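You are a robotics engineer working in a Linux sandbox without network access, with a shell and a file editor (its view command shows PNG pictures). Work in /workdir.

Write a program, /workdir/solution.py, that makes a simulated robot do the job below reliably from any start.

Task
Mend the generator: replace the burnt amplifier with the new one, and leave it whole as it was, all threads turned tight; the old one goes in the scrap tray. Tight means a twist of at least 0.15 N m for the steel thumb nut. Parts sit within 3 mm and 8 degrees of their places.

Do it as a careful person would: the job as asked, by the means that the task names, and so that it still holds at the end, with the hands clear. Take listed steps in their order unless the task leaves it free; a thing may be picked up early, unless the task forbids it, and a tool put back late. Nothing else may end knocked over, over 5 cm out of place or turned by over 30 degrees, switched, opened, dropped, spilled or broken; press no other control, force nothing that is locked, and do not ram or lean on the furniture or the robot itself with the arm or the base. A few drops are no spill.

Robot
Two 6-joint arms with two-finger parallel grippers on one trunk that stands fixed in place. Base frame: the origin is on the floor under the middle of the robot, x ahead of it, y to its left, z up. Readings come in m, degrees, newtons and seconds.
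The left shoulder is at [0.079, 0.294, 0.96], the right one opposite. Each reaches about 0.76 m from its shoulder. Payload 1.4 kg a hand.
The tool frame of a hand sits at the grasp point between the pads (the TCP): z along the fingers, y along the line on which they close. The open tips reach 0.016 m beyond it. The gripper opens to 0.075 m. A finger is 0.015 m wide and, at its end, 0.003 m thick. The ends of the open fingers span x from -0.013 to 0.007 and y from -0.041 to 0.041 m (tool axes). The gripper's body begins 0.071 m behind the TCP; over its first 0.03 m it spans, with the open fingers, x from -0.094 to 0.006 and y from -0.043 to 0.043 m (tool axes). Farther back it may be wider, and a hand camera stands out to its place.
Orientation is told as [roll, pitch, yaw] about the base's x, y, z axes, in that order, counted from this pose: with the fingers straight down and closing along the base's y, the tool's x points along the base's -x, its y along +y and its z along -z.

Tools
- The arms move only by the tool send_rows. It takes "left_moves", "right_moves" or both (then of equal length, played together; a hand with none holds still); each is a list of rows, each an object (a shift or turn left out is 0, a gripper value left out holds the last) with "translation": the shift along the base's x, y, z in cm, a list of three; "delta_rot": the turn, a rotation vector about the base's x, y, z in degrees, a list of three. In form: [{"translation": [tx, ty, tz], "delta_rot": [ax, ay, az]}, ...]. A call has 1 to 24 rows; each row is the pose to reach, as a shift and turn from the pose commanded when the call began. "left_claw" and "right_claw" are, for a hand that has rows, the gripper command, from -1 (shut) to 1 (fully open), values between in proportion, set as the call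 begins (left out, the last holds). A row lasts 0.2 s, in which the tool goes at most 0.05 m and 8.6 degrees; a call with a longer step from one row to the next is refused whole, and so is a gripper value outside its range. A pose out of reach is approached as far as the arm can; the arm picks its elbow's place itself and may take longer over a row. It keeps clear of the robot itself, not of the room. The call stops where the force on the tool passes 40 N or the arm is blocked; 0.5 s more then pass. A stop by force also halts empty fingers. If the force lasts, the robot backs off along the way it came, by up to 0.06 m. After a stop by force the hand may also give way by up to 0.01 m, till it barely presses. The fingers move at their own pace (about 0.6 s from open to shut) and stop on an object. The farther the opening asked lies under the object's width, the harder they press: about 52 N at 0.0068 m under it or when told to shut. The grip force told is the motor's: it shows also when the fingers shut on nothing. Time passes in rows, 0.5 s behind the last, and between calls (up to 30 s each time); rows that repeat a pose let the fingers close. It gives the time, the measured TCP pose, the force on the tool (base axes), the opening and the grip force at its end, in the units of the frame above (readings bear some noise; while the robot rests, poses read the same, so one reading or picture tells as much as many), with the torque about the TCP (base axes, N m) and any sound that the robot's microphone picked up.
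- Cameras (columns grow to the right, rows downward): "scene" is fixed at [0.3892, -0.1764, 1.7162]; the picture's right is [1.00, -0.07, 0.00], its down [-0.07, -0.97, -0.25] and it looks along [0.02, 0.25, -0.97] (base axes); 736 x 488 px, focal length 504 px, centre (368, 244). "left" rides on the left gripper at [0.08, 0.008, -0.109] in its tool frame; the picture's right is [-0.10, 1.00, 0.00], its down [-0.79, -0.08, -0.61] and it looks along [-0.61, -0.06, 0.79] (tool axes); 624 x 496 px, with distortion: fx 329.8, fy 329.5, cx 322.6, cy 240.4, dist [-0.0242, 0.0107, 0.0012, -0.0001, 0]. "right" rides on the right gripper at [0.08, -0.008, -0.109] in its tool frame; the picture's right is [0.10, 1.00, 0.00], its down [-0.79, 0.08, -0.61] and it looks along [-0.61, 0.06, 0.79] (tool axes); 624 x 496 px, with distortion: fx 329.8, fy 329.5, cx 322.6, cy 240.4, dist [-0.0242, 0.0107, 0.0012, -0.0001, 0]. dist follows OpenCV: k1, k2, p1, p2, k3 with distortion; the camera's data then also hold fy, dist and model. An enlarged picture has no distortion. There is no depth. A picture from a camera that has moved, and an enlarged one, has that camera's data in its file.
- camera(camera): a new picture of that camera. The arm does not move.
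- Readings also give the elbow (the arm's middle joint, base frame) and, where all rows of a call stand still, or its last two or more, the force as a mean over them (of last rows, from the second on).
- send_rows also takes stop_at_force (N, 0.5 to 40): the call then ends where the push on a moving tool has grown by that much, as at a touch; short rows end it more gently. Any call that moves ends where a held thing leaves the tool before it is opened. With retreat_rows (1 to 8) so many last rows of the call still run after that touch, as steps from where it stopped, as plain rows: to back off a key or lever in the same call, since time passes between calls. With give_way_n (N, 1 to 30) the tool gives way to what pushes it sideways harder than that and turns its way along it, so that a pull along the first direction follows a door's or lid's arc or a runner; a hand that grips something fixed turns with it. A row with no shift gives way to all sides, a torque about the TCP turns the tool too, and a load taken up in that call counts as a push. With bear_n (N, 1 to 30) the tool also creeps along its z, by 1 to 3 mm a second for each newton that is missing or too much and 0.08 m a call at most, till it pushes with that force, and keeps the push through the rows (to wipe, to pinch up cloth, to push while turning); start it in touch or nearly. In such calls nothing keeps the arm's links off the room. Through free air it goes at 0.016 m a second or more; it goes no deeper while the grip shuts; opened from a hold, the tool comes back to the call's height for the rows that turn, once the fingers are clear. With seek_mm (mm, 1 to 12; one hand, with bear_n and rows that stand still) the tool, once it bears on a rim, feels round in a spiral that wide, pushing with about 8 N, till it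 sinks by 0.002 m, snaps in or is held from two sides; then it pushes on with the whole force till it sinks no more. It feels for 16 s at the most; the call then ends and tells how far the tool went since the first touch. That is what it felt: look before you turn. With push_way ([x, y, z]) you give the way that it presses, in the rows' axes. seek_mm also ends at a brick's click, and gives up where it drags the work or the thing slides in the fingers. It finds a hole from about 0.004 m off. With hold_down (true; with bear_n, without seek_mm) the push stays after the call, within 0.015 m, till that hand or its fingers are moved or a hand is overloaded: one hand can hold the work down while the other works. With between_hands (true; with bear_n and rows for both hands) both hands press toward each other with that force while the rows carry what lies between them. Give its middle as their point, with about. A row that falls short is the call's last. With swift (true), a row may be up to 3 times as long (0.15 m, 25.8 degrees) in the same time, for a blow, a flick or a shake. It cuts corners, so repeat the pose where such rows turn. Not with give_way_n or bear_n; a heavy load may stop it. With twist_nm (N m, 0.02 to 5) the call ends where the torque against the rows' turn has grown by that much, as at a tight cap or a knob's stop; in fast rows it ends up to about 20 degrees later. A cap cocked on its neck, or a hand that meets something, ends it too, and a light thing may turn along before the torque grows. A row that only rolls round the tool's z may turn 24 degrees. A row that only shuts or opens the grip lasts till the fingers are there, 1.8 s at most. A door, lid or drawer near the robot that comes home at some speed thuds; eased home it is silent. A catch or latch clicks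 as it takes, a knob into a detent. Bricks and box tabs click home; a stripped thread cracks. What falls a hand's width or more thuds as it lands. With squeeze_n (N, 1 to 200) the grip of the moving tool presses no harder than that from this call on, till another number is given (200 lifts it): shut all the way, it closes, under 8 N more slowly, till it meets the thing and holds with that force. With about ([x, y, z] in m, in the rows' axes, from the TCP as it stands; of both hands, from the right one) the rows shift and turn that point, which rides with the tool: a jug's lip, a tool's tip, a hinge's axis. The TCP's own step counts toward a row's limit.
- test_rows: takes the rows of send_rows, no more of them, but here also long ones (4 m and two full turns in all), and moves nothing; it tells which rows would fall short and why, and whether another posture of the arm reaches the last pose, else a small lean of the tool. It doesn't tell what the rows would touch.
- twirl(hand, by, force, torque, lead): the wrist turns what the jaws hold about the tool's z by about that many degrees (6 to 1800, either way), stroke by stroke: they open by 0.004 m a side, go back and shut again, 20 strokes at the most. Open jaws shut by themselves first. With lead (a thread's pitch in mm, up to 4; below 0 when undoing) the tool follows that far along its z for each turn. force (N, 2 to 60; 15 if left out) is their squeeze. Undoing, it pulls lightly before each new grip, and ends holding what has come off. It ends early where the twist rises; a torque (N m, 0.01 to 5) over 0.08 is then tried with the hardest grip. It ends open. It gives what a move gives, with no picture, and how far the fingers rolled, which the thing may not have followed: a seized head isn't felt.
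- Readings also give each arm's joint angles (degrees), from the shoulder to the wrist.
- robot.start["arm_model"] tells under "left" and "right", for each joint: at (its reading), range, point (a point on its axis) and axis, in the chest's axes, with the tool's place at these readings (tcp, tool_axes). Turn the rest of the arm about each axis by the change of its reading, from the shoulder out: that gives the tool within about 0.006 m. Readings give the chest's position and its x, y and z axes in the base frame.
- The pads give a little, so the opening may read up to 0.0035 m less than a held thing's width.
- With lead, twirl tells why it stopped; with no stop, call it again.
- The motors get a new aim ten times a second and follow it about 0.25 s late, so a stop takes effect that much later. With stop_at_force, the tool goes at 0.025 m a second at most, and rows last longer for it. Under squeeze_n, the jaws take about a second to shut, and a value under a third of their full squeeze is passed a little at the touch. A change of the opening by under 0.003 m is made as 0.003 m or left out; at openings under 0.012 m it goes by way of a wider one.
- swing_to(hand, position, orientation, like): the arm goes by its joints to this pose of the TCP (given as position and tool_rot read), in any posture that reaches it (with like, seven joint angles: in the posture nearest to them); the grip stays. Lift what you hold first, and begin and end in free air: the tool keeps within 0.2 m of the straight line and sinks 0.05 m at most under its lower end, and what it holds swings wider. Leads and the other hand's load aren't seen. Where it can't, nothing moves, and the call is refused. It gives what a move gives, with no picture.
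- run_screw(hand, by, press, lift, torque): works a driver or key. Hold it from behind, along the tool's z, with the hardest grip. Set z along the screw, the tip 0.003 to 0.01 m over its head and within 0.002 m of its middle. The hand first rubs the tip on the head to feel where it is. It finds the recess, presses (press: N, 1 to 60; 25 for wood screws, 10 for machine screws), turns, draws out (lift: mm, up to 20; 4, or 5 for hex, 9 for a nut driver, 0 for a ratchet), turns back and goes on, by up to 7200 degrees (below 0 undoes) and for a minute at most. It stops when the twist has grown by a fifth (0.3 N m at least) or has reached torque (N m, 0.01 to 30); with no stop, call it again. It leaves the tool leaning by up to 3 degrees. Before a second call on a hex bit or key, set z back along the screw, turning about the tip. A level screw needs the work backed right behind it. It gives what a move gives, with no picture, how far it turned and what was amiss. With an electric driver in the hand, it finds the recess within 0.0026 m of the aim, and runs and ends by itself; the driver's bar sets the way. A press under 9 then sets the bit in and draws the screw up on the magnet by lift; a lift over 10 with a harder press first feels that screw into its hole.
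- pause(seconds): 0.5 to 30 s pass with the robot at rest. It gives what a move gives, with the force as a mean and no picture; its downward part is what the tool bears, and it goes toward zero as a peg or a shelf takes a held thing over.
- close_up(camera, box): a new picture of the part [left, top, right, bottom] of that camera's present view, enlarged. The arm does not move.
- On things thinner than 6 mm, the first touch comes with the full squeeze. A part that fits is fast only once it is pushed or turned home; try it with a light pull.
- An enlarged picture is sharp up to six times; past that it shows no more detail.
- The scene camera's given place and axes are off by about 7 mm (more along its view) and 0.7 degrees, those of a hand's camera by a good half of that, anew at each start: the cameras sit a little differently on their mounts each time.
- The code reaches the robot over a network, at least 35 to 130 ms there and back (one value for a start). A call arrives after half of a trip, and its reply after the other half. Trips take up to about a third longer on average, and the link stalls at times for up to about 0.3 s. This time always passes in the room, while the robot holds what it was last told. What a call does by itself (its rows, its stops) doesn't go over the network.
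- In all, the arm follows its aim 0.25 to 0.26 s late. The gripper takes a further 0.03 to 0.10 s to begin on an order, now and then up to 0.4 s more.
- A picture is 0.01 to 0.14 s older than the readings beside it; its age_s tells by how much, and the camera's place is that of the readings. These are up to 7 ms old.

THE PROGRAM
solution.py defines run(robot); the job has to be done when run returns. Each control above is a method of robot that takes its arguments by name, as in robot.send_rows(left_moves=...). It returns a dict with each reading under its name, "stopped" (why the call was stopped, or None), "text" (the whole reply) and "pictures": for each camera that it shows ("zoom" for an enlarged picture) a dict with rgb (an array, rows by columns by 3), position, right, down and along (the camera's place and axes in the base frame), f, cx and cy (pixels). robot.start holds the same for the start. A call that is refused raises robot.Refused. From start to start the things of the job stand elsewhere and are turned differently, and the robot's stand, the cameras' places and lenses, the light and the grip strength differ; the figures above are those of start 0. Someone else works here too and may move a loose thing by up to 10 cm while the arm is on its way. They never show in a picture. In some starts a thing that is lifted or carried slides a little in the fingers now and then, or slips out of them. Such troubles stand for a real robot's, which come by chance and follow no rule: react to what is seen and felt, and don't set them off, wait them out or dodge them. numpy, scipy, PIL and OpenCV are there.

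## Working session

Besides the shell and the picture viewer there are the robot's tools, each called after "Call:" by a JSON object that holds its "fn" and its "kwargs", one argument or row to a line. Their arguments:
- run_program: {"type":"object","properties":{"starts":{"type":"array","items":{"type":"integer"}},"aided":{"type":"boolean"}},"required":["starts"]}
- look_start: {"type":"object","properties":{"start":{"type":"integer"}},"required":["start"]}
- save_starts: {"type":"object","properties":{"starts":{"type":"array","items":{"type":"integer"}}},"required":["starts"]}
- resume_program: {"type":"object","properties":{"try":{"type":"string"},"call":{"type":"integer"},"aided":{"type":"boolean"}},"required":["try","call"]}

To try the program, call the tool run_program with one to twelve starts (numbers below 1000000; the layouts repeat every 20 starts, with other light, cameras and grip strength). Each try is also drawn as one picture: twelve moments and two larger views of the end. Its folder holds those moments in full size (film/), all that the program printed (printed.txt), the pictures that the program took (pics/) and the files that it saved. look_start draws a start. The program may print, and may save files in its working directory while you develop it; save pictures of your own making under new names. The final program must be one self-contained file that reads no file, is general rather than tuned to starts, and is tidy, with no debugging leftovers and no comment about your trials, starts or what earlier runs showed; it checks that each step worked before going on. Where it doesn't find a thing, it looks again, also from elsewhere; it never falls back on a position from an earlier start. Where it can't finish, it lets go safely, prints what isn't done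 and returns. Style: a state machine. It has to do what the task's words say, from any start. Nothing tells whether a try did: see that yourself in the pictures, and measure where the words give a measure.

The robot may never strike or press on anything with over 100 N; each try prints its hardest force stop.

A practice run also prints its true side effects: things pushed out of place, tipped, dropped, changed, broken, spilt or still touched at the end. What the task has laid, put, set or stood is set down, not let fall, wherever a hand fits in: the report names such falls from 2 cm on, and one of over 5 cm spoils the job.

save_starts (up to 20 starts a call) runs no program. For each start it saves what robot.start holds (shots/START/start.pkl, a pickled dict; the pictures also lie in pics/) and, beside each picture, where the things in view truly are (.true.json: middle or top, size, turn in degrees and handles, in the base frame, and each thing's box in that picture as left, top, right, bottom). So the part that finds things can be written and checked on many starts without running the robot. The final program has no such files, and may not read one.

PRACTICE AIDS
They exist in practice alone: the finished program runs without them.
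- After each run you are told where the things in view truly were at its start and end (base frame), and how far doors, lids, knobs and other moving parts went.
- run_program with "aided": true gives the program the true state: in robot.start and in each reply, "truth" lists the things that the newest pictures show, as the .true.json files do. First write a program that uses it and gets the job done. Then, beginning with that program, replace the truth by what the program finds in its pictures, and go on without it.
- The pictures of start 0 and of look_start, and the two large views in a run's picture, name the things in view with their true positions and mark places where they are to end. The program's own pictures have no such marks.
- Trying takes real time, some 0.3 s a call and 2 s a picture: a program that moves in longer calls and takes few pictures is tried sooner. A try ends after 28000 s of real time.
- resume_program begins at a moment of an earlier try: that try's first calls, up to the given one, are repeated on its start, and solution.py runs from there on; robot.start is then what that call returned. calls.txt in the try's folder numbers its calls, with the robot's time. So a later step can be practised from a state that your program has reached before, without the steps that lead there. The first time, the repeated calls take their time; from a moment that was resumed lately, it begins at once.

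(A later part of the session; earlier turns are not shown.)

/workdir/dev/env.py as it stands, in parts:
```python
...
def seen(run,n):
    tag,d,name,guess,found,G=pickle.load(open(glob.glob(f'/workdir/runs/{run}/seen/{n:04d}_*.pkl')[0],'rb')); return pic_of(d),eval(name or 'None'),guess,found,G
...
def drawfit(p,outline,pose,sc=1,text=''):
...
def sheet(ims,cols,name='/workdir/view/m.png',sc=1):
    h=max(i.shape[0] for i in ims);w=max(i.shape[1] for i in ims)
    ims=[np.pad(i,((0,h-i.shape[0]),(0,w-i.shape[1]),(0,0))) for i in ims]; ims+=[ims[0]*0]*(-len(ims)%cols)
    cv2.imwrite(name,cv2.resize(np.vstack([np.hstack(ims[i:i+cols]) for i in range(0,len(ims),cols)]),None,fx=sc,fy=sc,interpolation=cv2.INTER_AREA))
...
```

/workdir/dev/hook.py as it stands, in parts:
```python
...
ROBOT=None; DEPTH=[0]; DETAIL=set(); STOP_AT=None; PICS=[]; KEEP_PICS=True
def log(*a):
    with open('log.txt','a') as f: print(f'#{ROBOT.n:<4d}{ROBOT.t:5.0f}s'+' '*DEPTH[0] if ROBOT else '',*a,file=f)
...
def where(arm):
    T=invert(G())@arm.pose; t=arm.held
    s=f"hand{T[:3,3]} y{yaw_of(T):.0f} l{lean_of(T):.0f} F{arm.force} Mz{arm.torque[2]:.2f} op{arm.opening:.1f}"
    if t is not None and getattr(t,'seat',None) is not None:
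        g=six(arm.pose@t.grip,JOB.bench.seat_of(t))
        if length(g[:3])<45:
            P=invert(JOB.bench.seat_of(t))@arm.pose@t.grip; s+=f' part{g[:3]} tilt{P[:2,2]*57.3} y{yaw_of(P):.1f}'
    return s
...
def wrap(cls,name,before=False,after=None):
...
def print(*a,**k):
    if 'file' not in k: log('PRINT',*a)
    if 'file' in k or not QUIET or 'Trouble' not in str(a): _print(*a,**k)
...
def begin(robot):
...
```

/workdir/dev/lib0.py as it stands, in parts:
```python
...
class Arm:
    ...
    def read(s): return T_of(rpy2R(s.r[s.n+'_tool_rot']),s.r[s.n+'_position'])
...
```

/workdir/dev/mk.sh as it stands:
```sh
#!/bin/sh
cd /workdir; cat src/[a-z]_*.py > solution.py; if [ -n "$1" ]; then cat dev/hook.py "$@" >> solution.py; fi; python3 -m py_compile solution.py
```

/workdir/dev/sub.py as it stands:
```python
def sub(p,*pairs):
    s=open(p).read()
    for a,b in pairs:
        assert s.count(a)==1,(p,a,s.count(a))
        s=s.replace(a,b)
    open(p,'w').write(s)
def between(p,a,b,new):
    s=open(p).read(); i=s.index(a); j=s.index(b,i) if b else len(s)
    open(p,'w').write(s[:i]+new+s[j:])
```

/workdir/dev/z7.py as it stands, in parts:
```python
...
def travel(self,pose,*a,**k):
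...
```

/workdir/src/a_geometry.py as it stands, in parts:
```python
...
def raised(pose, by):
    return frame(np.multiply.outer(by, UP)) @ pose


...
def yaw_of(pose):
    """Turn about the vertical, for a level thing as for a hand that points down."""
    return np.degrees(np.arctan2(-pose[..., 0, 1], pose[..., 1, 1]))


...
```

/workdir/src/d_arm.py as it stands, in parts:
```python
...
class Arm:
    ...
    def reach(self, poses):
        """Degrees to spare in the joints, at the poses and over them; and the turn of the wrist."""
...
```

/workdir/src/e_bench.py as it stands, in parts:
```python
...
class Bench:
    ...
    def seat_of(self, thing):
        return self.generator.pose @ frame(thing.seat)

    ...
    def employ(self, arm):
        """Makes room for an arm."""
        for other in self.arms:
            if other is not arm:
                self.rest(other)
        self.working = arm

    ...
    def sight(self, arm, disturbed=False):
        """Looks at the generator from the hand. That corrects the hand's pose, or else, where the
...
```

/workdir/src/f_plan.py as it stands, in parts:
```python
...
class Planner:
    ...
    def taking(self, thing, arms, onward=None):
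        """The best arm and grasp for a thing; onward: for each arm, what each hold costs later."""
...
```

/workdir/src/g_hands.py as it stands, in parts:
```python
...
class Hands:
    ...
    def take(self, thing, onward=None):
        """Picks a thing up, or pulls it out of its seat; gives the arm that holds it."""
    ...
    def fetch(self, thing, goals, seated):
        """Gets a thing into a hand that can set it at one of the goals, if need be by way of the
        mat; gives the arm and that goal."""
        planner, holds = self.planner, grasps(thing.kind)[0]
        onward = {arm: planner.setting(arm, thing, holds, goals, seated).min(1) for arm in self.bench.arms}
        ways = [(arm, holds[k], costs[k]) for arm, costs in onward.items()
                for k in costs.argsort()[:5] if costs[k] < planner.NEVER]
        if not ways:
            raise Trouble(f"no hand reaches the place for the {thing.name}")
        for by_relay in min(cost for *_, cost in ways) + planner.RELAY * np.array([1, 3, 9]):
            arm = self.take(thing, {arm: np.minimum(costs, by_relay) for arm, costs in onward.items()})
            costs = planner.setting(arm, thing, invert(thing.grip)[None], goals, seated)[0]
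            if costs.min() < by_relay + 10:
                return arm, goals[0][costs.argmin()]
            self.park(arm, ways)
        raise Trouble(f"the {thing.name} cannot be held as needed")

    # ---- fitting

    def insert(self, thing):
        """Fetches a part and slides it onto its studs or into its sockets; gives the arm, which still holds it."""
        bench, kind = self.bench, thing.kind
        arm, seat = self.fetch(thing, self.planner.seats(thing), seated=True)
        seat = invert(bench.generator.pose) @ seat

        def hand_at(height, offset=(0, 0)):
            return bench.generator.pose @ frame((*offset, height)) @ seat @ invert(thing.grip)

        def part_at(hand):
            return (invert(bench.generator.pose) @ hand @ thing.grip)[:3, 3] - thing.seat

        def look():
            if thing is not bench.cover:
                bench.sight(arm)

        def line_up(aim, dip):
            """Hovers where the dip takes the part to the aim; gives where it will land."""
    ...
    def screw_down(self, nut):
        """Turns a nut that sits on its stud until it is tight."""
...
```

```bash
cd /workdir && python3 - <<'E'
exec(open('dev/sub.py').read())
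sub('src/g_hands.py',
('''            arm = self.take(thing, {arm: np.minimum(costs, by_relay) for arm, costs in onward.items()})
''','''            capped = {arm: np.minimum(costs, by_relay) for arm, costs in onward.items()}
            if thing is self.bench.cover:
                self.rehearse(thing, capped)
            arm = self.take(thing, capped)
'''),
('''    # ---- fitting

''','''    # ---- fitting

    def rehearse(self, thing, onward):
        """Looks at the generator from where the hand will be when the part that it holds hides it."""
        arm, hold, _ = self.planner.taking(thing, self.bench.arms, onward)
        pose = raised(self.bench.seat_of(thing), thing.kind.entry + 5) @ hold
        if arm.reach(pose)[0] > 1:
            self.bench.employ(arm)
            arm.travel(pose, True, thing.kind.opening)
            self.bench.sight(arm)

'''))
E
python3 - <<'E'
exec(open('/workdir/dev/env.py').read())
ims=[]
for n in (237,243):
    p,kind,guess,found,G=seen('044_start103',n); print(p.pose[:3,3],found[:3,3],yaw_of(found),guess[:3,3],yaw_of(guess))
    ims.append(drawfit(p,kind.outline,found))
sheet(ims,2)
E
cat > dev/x1.py <<'E'
RESUME='044_start90/ck_336.pkl'
def run(robot):
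    J=begin(robot); b=J.bench
    wrap(Arm,'send',after=lambda s,r,*a,**k:where(s))
    class Stop(Exception): pass
    J.hands.MOST_STROKES=5
    try: J.hands.screw_down(b.nuts[0])
    except Trouble as t: log(t, ROBOT.last['text'])
E
dev/mk.sh dev/x1.py
```

```text
[498.7 100.4 162. ] [733.7 -20.7  -8.6] 45.160821131860416 [732.4 -13.5   0. ] -45.61298611309213
[ 485.4 -131.9  169.1] [695.8   8.   -2.3] -44.548321458181235 [708.9  11.    0. ] -44.83917886813958
```

View /workdir/view/m.png

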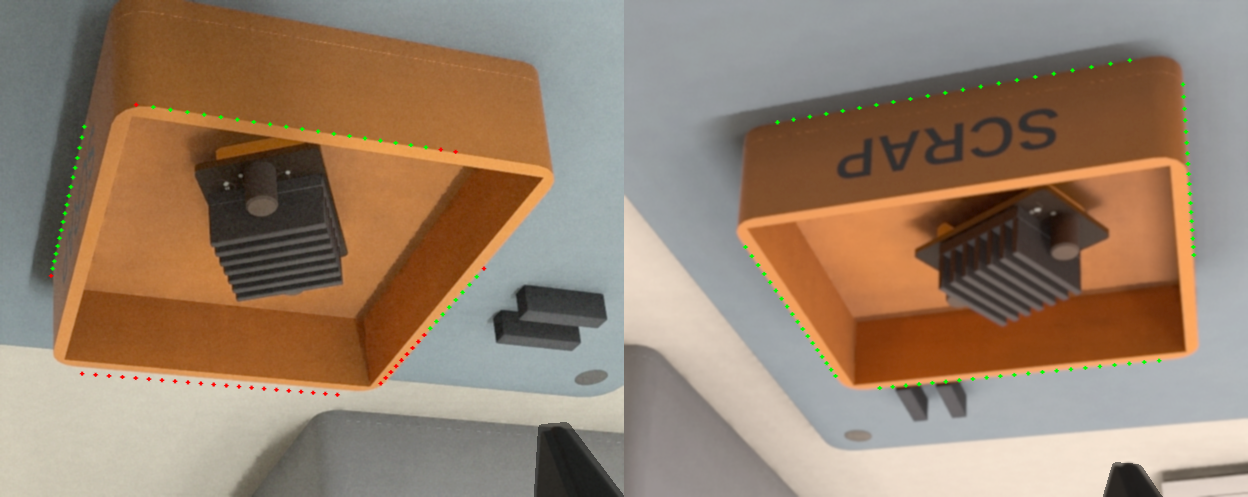

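Call:
{"fn": "resume_program", "kwargs": {
  "try": "044_start90",
  "call": 336
}}

```text
start 90: the program ran to its end; ended at 785 s after 29 calls; force stops 0; side effects: tg nut1 is still touched; picture: runs/046_start90/film.png
truly, at the start (base frame, m): generator cover middle [0.407, 0.018, 0.79], turned -45.0 degrees; amplifier middle [0.537, 0.067, 0.756], turned 171.0 degrees; steel thumb nut middle [0.385, 0.078, 0.792], turned -45.0 degrees; steel thumb nut middle [0.467, -0.004, 0.792], turned -45.0 degrees; ribbed knob middle [0.366, 0.019, 0.794], turned -45.0 degrees; ribbed knob middle [0.408, -0.023, 0.794], turned -45.0 degrees; scrap tray top [0.615, -0.134, 0.75], turned 135.0 degrees; generator case middle [0.407, 0.018, 0.771], turned -45.0 degrees; repair work board middle [0.421, 0.032, 0.747], turned -45.0 degrees; scrap tray middle [0.615, -0.134, 0.758], turned -45.0 degrees; generator leaflet middle [0.677, 0.208, 0.873], turned -45.0 degrees; folded club t-shirt middle [0.232, 0.496, 0.771], turned -44.0 degrees
truly, at the end (base frame, m): generator cover middle [0.387, 0.046, 0.79], turned -43.0 degrees; steel thumb nut middle [0.363, 0.107, 0.794], turned -43.0 degrees; steel thumb nut middle [0.347, -0.045, 0.753], turned 117.0 degrees; ribbed knob middle [0.44, 0.125, 0.754], turned -45.0 degrees; ribbed knob middle [0.472, 0.078, 0.754], turned 45.0 degrees; burnt amplifier middle [0.6, -0.14, 0.76], turned -163.0 degrees; scrap tray top [0.615, -0.134, 0.75], turned 135.0 degrees; generator case middle [0.386, 0.046, 0.771], turned -43.0 degrees; repair work board middle [0.421, 0.032, 0.747], turned -45.0 degrees; generator leaflet middle [0.677, 0.208, 0.873], turned -45.0 degrees; scrap tray middle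 [0.615, -0.134, 0.758], turned -45.0 degrees; folded club t-shirt middle [0.232, 0.496, 0.771], turned -44.0 degrees; folded club t-shirt middle [0.235, 0.506, 0.75], turned -46.0 degrees
```

```bash
cd /workdir && cat runs/046_start90/log.txt | cut -c1-150 | sed -n 6,50p
```

```text
#343   727s  send: hand[-57.9  27.7  64.9] y128 l1 F[1.9 0.9 0.9] Mz-0.04 op23.7
#343   727s  shut_on: hand[-57.9  27.7  64.9] y128 l1 F[1.9 0.9 0.9] Mz-0.04 op23.7 part[ 0.2 -0.1  5.1] tilt[-0.6  0. ] y128.0
#344   730s  send: hand[-57.8  28.2  63.7] y-108 l1 F[ 1.2 -0.8  4.4] Mz0.06 op23.7 part[-0.   0.2  3.9] tilt[ 0.6 -0.6] y-107.6
#345   735s  send: hand[-58.8  27.7  65.1] y128 l0 F[-3.4  1.7  0.7] Mz0.05 op41.7
#347   738s  send: hand[-57.2  27.4  64. ] y128 l0 F[-0.8  0.3 -0.9] Mz-0.02 op41.7
#348   740s  send: hand[-57.8  27.5  64. ] y128 l0 F[-0.7  1.3  0.1] Mz-0.05 op24.0
#349   743s  send: hand[-57.6  27.   63.2] y-108 l0 F[ 0.6 -0.4  4.9] Mz-0.01 op24.0 part[-0.  -1.9  3.7] tilt[ 0.4 -0.2] y-107.8
#350   748s  send: hand[-57.3  27.8  64.1] y128 l0 F[-0.3 -0.4 -0.2] Mz-0.03 op42.0
#352   750s  send: hand[-58.5  29.4  64. ] y128 l1 F[-1.8  0.5 -0.1] Mz0.04 op23.8
#353   753s  send: hand[-58.1  28.5  63.3] y-108 l1 F[ 1.4 -0.7  4.6] Mz0.07 op23.8 part[-0.2  0.8  3.2] tilt[ 0.5 -0.4] y-107.5
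#354   759s  send: hand[-58.6  28.   64. ] y128 l1 F[-1.6  1.3  0.4] Mz0.02 op41.8
#356   761s  send: hand[-58.4  27.8  65.1] y128 l1 F[-2.3  0.8  1. ] Mz-0.02 op23.7
#357   764s  send: hand[-57.3  28.8  64.8] y-107 l1 F[ 1.7 -1.6  2.9] Mz0.04 op23.7 part[0.6 1.3 4.1] tilt[ 0.3 -1. ] y-107.1
#358   770s  send: hand[-57.4  27.7  63.9] y128 l1 F[-2.4  1.9  0.9] Mz0.00 op41.7
#360   771s  send: hand[-57.4  27.8  64.3] y128 l0 F[0.7 0.6 1.8] Mz0.00 op23.7
#361   774s  send: hand[-56.9  29.2  64.6] y-108 l1 F[ 2.4 -1.1  1. ] Mz0.05 op23.8 part[0.7 0.7 3.8] tilt[ 0.3 -1. ] y-107.8
#362   780s  send: hand[-60.2  27.8  63.4] y128 l0 F[-4.3  2.9 -0.2] Mz-0.06 op41.8
#364   784s  send: hand[-58.9  28.   63.5] y128 l1 F[-1.7  1.7  1.2] Mz-0.07 op41.8
#365   785s  send: hand[-58.5  28.2  63.6] y128 l1 F[-1.   1.1  0.8] Mz-0.01 op23.8
#365   785s the left nut does not get tight time: 785.2
left_position: [0.3598, 0.0965, 0.8146]
left_tool_rot: [-2.8, 3.7, 85.2]
left_contact_force: [-1.0, 1.1, 0.8]
left_mean force: [-1.19, 1.09, 0.75]
left_moment: [-0.09, 0.07, -0.01]
left_opening: 0.0238
left_grip_force: 24.5
left_joint angles: [26.6, 23.3, 0.0, 117.3, 35.5, 87.6, 111.9]
left_elbow: [0.1709, 0.2441, 1.203]
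right_position: [0.1875, -0.447, 0.9489]
right_tool_rot: [-0.3, -0.9, -50.0]
right_contact_force: [0.1, -0.6, -0.4]
right_mean force: [0.38, -0.27, 0.03]
right_moment: [0.0, 0.01, 0.01]
right_opening: 0.042
right_grip_force: 0.1
right_joint angles: [-49.0, -7.7, 0.0, 118.8, 68.1, 90.3, 1.0]
right_elbow: [0.0499, -0.288, 1.2219]
left joints allow a turn about the tool's z of: [240.0, 0.0]
chest position: [0.0, -0.0001, 0.96]
chest axes: [[1.0, 0.0, 0.0], [0.0, 1.0, 0.0], [0.0, 0.0, 1.0]]
```

```bash
cd /workdir && wc -l src/*.py && cat dev/mk.sh && cat dev/hook.py && cat dev/y1.py && cat dev/x1.py
```

```text
  127 src/a_geometry.py
  310 src/b_shapes.py
  189 src/c_vision.py
  262 src/d_arm.py
  395 src/e_bench.py
  182 src/f_plan.py
  369 src/g_hands.py
  159 src/h_job.py
 1993 total
#!/bin/sh
cd /workdir; cat src/[a-z]_*.py > solution.py; if [ -n "$1" ]; then cat dev/hook.py "$@" >> solution.py; fi; python3 -m py_compile solution.py


# ===================== development harness (not part of the solution) =====================
import pickle, os, sys, time, traceback, glob, io
np.set_printoptions(precision=1,suppress=True,linewidth=220)
ROBOT=None; DEPTH=[0]; DETAIL=set(); STOP_AT=None; PICS=[]; KEEP_PICS=True
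def log(*a):
    with open('log.txt','a') as f: print(f'#{ROBOT.n:<4d}{ROBOT.t:5.0f}s'+' '*DEPTH[0] if ROBOT else '',*a,file=f)
class Proxy:
    def __init__(s,robot,n=0):
        s._r=robot; s.start=robot.start; s.Refused=robot.Refused; s.n=n; s.t=0; s.truth={}; s.last=None
    def __getattr__(s,k):
        if k.startswith('_'): raise AttributeError(k)
        f=getattr(s._r,k)
        def g(**kw):
            r=f(**kw); s.n+=1; s.t=r.get('time',s.t); s.last=r
            if r.get('truth'):
                s.truth={}
                for t in r['truth']:
                    if 'centre' in t: s.truth.setdefault(t['name'],[]).append(t)
            if k=='send_rows':
                x=[l for l in r['text'].split('\n') if 'out of reach' in l or not l.startswith(('left','right','time','chest','stops so far')) and l.strip()]
                if x: log('!!',' | '.join(x)[:200])
            return r
        return g
def six(T,ref=np.eye(4)): return gap(invert(ref)@T,np.eye(4))
def G(): return JOB.bench.generator.pose if JOB.bench.generator.pose is not None else np.eye(4)
def where(arm):
    T=invert(G())@arm.pose; t=arm.held
    s=f"hand{T[:3,3]} y{yaw_of(T):.0f} l{lean_of(T):.0f} F{arm.force} Mz{arm.torque[2]:.2f} op{arm.opening:.1f}"
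    if t is not None and getattr(t,'seat',None) is not None:
        g=six(arm.pose@t.grip,JOB.bench.seat_of(t))
        if length(g[:3])<45:
            P=invert(JOB.bench.seat_of(t))@arm.pose@t.grip; s+=f' part{g[:3]} tilt{P[:2,2]*57.3} y{yaw_of(P):.1f}'
    return s
def tru(name,ref=None):
    ref=G() if ref is None else ref
    return [(np.round(carry(invert(ref),[np.array(t['centre'])*1000-MAT_LEVEL*UP])[0]).astype(int).tolist(),round(t['yaw']-float(yaw_of(ref))),t['tilt']) for t in ROBOT.truth.get(name,[])]
def brief(x):
    if isinstance(x,Arm): return x.side[0].upper()
    if isinstance(x,(Thing,Generator)): return x.name
    if isinstance(x,np.ndarray) and x.shape==(4,4): T=invert(G())@x; return f'G{T[:3,3].round().astype(int)}y{yaw_of(T):.0f}l{lean_of(T):.0f}'
    if isinstance(x,np.ndarray) and x.size<=6: return str(x)
    if isinstance(x,tuple): return '('+','.join(brief(v) for v in x)+')'
    if isinstance(x,(bool,np.bool_,int,str,State,type(None))): return str(x)
    if isinstance(x,float): return f'{x:.1f}'
    return '.'
def wrap(cls,name,before=False,after=None):
    f=getattr(cls,name)
    def g(self,*a,**k):
        if before: log(name,*[brief(x) for x in a])
        DEPTH[0]+=before; t0=time.process_time()
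        try: r=f(self,*a,**k)
        finally: DEPTH[0]-=before
        if after:
            s=after(self,r,*a,**k)
            if s: log(name+':',s)
        return r
    setattr(cls,name,g)
for n in ('take','insert','unscrew','screw_down','shift_generator','lay','pull_out','fit_part'): wrap(Hands,n,True)
for n in ('find','inspect','seek'): wrap(Bench,n,True)
wrap(Hands,'rescue',True)
def part_place(arm): t=arm.held; return (invert(G())@arm.pose@t.grip)[:3,3]-t.seat
wrap(Hands,'push_home',after=lambda s,r,arm,*a:f'{r} {part_place(arm)}')
_sight=Bench.sight
def sight(self,arm,*a,**k):
    g=self.generator.pose; p=_sight(self,arm,*a,**k); f=sys._getframe(2)
    if self.generator.pose is not g: log('generator moved',six(self.generator.pose,g)[[0,1,5]])
    if f.f_code.co_name=='insert' and 'landing' in f.f_locals and arm.held is not None and part_place(arm)[2]<arm.held.kind.entry+1.5: log('trial',f.f_locals['trial'],'land',f.f_locals['landing'],'rest',part_place(arm))
    return p
Bench.sight=sight
wrap(Arm,'ease',after=lambda s,r,pose,step=3,force=None:f'miss{r} sag{s.sag} F{s.force}' if force is None and length(r)>4 else None)
wrap(Hands,'shut_on',after=lambda s,r,arm,*a,**k:None if any(f.name=='regrip' for f in traceback.extract_stack()) else where(arm))
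wrap(Planner,'taking',after=lambda s,r,t,*a:f'{r[0].side} yaw{yaw_of(r[2]):.0f} lean{lean_of(r[2]):.0f}')
wrap(Bench,'measure',after=lambda s,r,look,t,guess,*a:f'{t.name} {r>t.kind.likeness} m={LAST[0].matched:.2f} s={LAST[0].seen:.2f} G{six(LAST[0].pose,G())} d{(LAST[0].pose-guess)[:3,3]}')
wrap(Bench,'regard',after=lambda s,r,arm:f'{r} m={LAST[0].matched:.2f} s={LAST[0].seen:.2f} grip{arm.held.grip[:3,3]} tilt{arm.held.grip[:2,2]*57.3} moved{gap(LAST[0].pose,LAST[1])}')
TRUE={'cover':'generator cover','knob':'ribbed knob','nut':'steel thumb nut','amplifier':'amplifier'}
def rel(t):
    c=ROBOT.truth.get('generator case')
    return tru(TRUE[t.name.split()[-1]],level(np.array(c[0]['centre'])*1000*(1,1,0),c[0]['yaw'])) if c else ''
wrap(Bench,'offset_of',after=lambda s,r,arm,t:f'{t.name} {r} m={LAST[0].matched:.2f} s={LAST[0].seen:.2f} true {rel(t)}')
wrap(Hands,'stroke',after=lambda s,r,arm,nut,by,*a,**k:f'{by:.0f} {r} rise{nut.rise:.1f} '+where(arm).split(' part')[0] if k or 'strokes' in DETAIL else None)
wrap(Arm,'send',after=lambda s,r,*a,**k:where(s) if any(f.name in DETAIL for f in traceback.extract_stack()) and not any(f.name in('take','lay') and f.name not in DETAIL for f in traceback.extract_stack()) else None)
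LAST=[None,None]
_match=Bench.match
def match(self,picture,kind,guess,doubt,*a):
    f=_match(self,picture,kind,guess,doubt,*a); LAST[:]=f,guess
    if KEEP_PICS: keep_pic('match',picture,kind,guess,f)
    return f
Bench.match=match
_recognise=Bench.recognise
def recognise(self,picture,kinds,guess):
    global KEEP_PICS
    KEEP_PICS=False; f,kind=_recognise(self,picture,kinds,guess); KEEP_PICS=True; LAST[:]=f,guess; keep_pic('match',picture,kind,guess,f)
    log(f'recognise: {kind.tilt:.0f} c={f.certainty:.2f} m={f.matched:.2f} s={f.seen:.2f} G{six(f.pose,G())[:3]} l{lean_of(f.pose):.0f}'); return f,kind
Bench.recognise=recognise
_spot=Bench.spot
def spot(self,look,t,radius):
    def look2(*a):
        p=look(*a)
        if not a: keep_pic('whole',p,t.make,t.pose,None); look2.truth=tru(TRUE[t.name.split()[-1]] if t is not self.burnt else 'burnt amplifier')
        return p
    r=_spot(self,look2,t,radius); log('SPOT',t.name,radius,r,(f'{t.kind.tilt:.0f} {six(t.pose,G())[:3]} l{lean_of(t.pose):.0f}' if r else ''),'TRUTH',look2.truth); return r
Bench.spot=spot
def kind_name(kind):
    ks={k:v for k,v in globals().items() if isinstance(v,Kind) and k.isupper()}
    ks.update({f'{k}.attitudes[{i}]':a for k,v in ks.items() for i,a in enumerate(v.attitudes)})
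    ks.update({f'{k}.crosswise':v.crosswise for k,v in ks.items() if v.crosswise})
    return next((k for k,v in ks.items() if v is kind),None)
def keep_pic(tag,picture,kind=None,guess=None,found=None):
    name=kind_name(kind)
    d=dict(picture.__dict__); d['image']=np.clip(d['image'].round(),0,255).astype(np.uint8)
    os.makedirs('seen',exist_ok=True); pickle.dump((tag,d,name,guess,found and found.pose,G()),open(f'seen/{ROBOT.n:04d}_{tag}.pkl','wb'))
_chart=Bench.chart
def chart(self,picture): keep_pic('chart',picture); _chart(self,picture)
Bench.chart=chart
_vacant=Bench.vacant
def vacant(self,arm,place,size):
    n=self.bare.sum(); r=_vacant(self,arm,place,size)
    if not r or n>self.bare.sum(): log('vacant',r,brief(place),'struck',n-self.bare.sum())
    return r
Bench.vacant=vacant
_learn=Arm.learn
def learn(self,seen):
    g=gap(seen,self.pose); _learn(self,seen)
    if self.looks<=3 or length(g[:3])>2.5 or length(g[3:])>1: log(f'sight {self.side[0]} surprise',g,where(self) if self.held else '')
Arm.learn=learn
class Out(pickle.Pickler):
    def persistent_id(s,o):
        if isinstance(o,Proxy): return 'ROBOT'
        if isinstance(o,State): return 'State.'+o.name
        if isinstance(o,Kind): return kind_name(o)
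        if isinstance(o,type):
            return next((k for k,v in globals().items() if v is o and (isinstance(o,Kind) or o in (Job,Bench,Hands,Planner,Arm,Thing,Generator,Picture))),None)
class In(pickle.Unpickler):
    def persistent_load(s,k): return eval(k)
def checkpoint(tag):
    b=JOB.bench; saved=[(p,p.image,p.hidden) for p in [b.overview]+[a.whole_view for a in b.arms] if p is not None]
    for p,_,_ in saved: p.image=p.hidden=None
    with open(f'ck_{ROBOT.n}.pkl','wb') as f: Out(f).dump((ROBOT.n,JOB))
    for p,i,h in saved: p.image,p.hidden=i,h
    log('=====',tag)
class Halt(Exception): pass
_recover=Job.recover
def recover(self):
    checkpoint(self.state.name)
    if self.state.name==STOP_AT: raise Halt()
    _recover(self)
Job.recover=recover
for n in ('unscrew','screw_down','fit_part'):
    def mk(n,f):
        def g(self,t):
            if not os.path.exists(f'ck_{ROBOT.n}.pkl'): checkpoint(n+' '+t.name)
            return f(self,t)
        return g
    setattr(Hands,n,mk(n,getattr(Hands,n)))
_print=print
def print(*a,**k):
    if 'file' not in k: log('PRINT',*a)
    if 'file' in k or not QUIET or 'Trouble' not in str(a): _print(*a,**k)
RESUME=None; QUIET=False
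_free=Hands.free
def free(self,arm):
    t=arm.held; _free(self,arm)
    log('free',t.name,'fallen',t.fallen,'fitted',t.fitted,brief(t.pose))
Hands.free=free
_rescue=Hands.rescue
def rescue(self,t):
    _rescue(self,t); log('RESCUED',t.name)
Hands.rescue=rescue
wrap(Planner,'tipping',after=lambda s,r,arm,t:f'tip{np.degrees(np.arccos(min(1,r[2,2]))):.0f} hand {brief(r@invert(t.grip))}')
def begin(robot):
    global ROBOT,JOB
    ROBOT=Proxy(robot)
    if RESUME: ROBOT.n,JOB=In(open('/workdir/runs/'+RESUME,'rb')).load()
    else: JOB=Job(ROBOT)
    for t in JOB.bench.things:
        if 'kind' in t.__dict__: t.make=t.__dict__.pop('kind')
    JOB.hands.planner.__dict__.setdefault('failed',[])
    return JOB
def run(robot):
    try: begin(robot).run(); checkpoint('END')
    except Halt: pass
    except Exception: log(traceback.format_exc())
Job.ATTEMPTS=6
RESUME='044_start90/ck_336.pkl'
def run(robot):
    J=begin(robot); b=J.bench
    wrap(Arm,'send',after=lambda s,r,*a,**k:where(s))
    class Stop(Exception): pass
    J.hands.MOST_STROKES=5
    try: J.hands.screw_down(b.nuts[0])
    except Trouble as t: log(t, ROBOT.last['text'])
```

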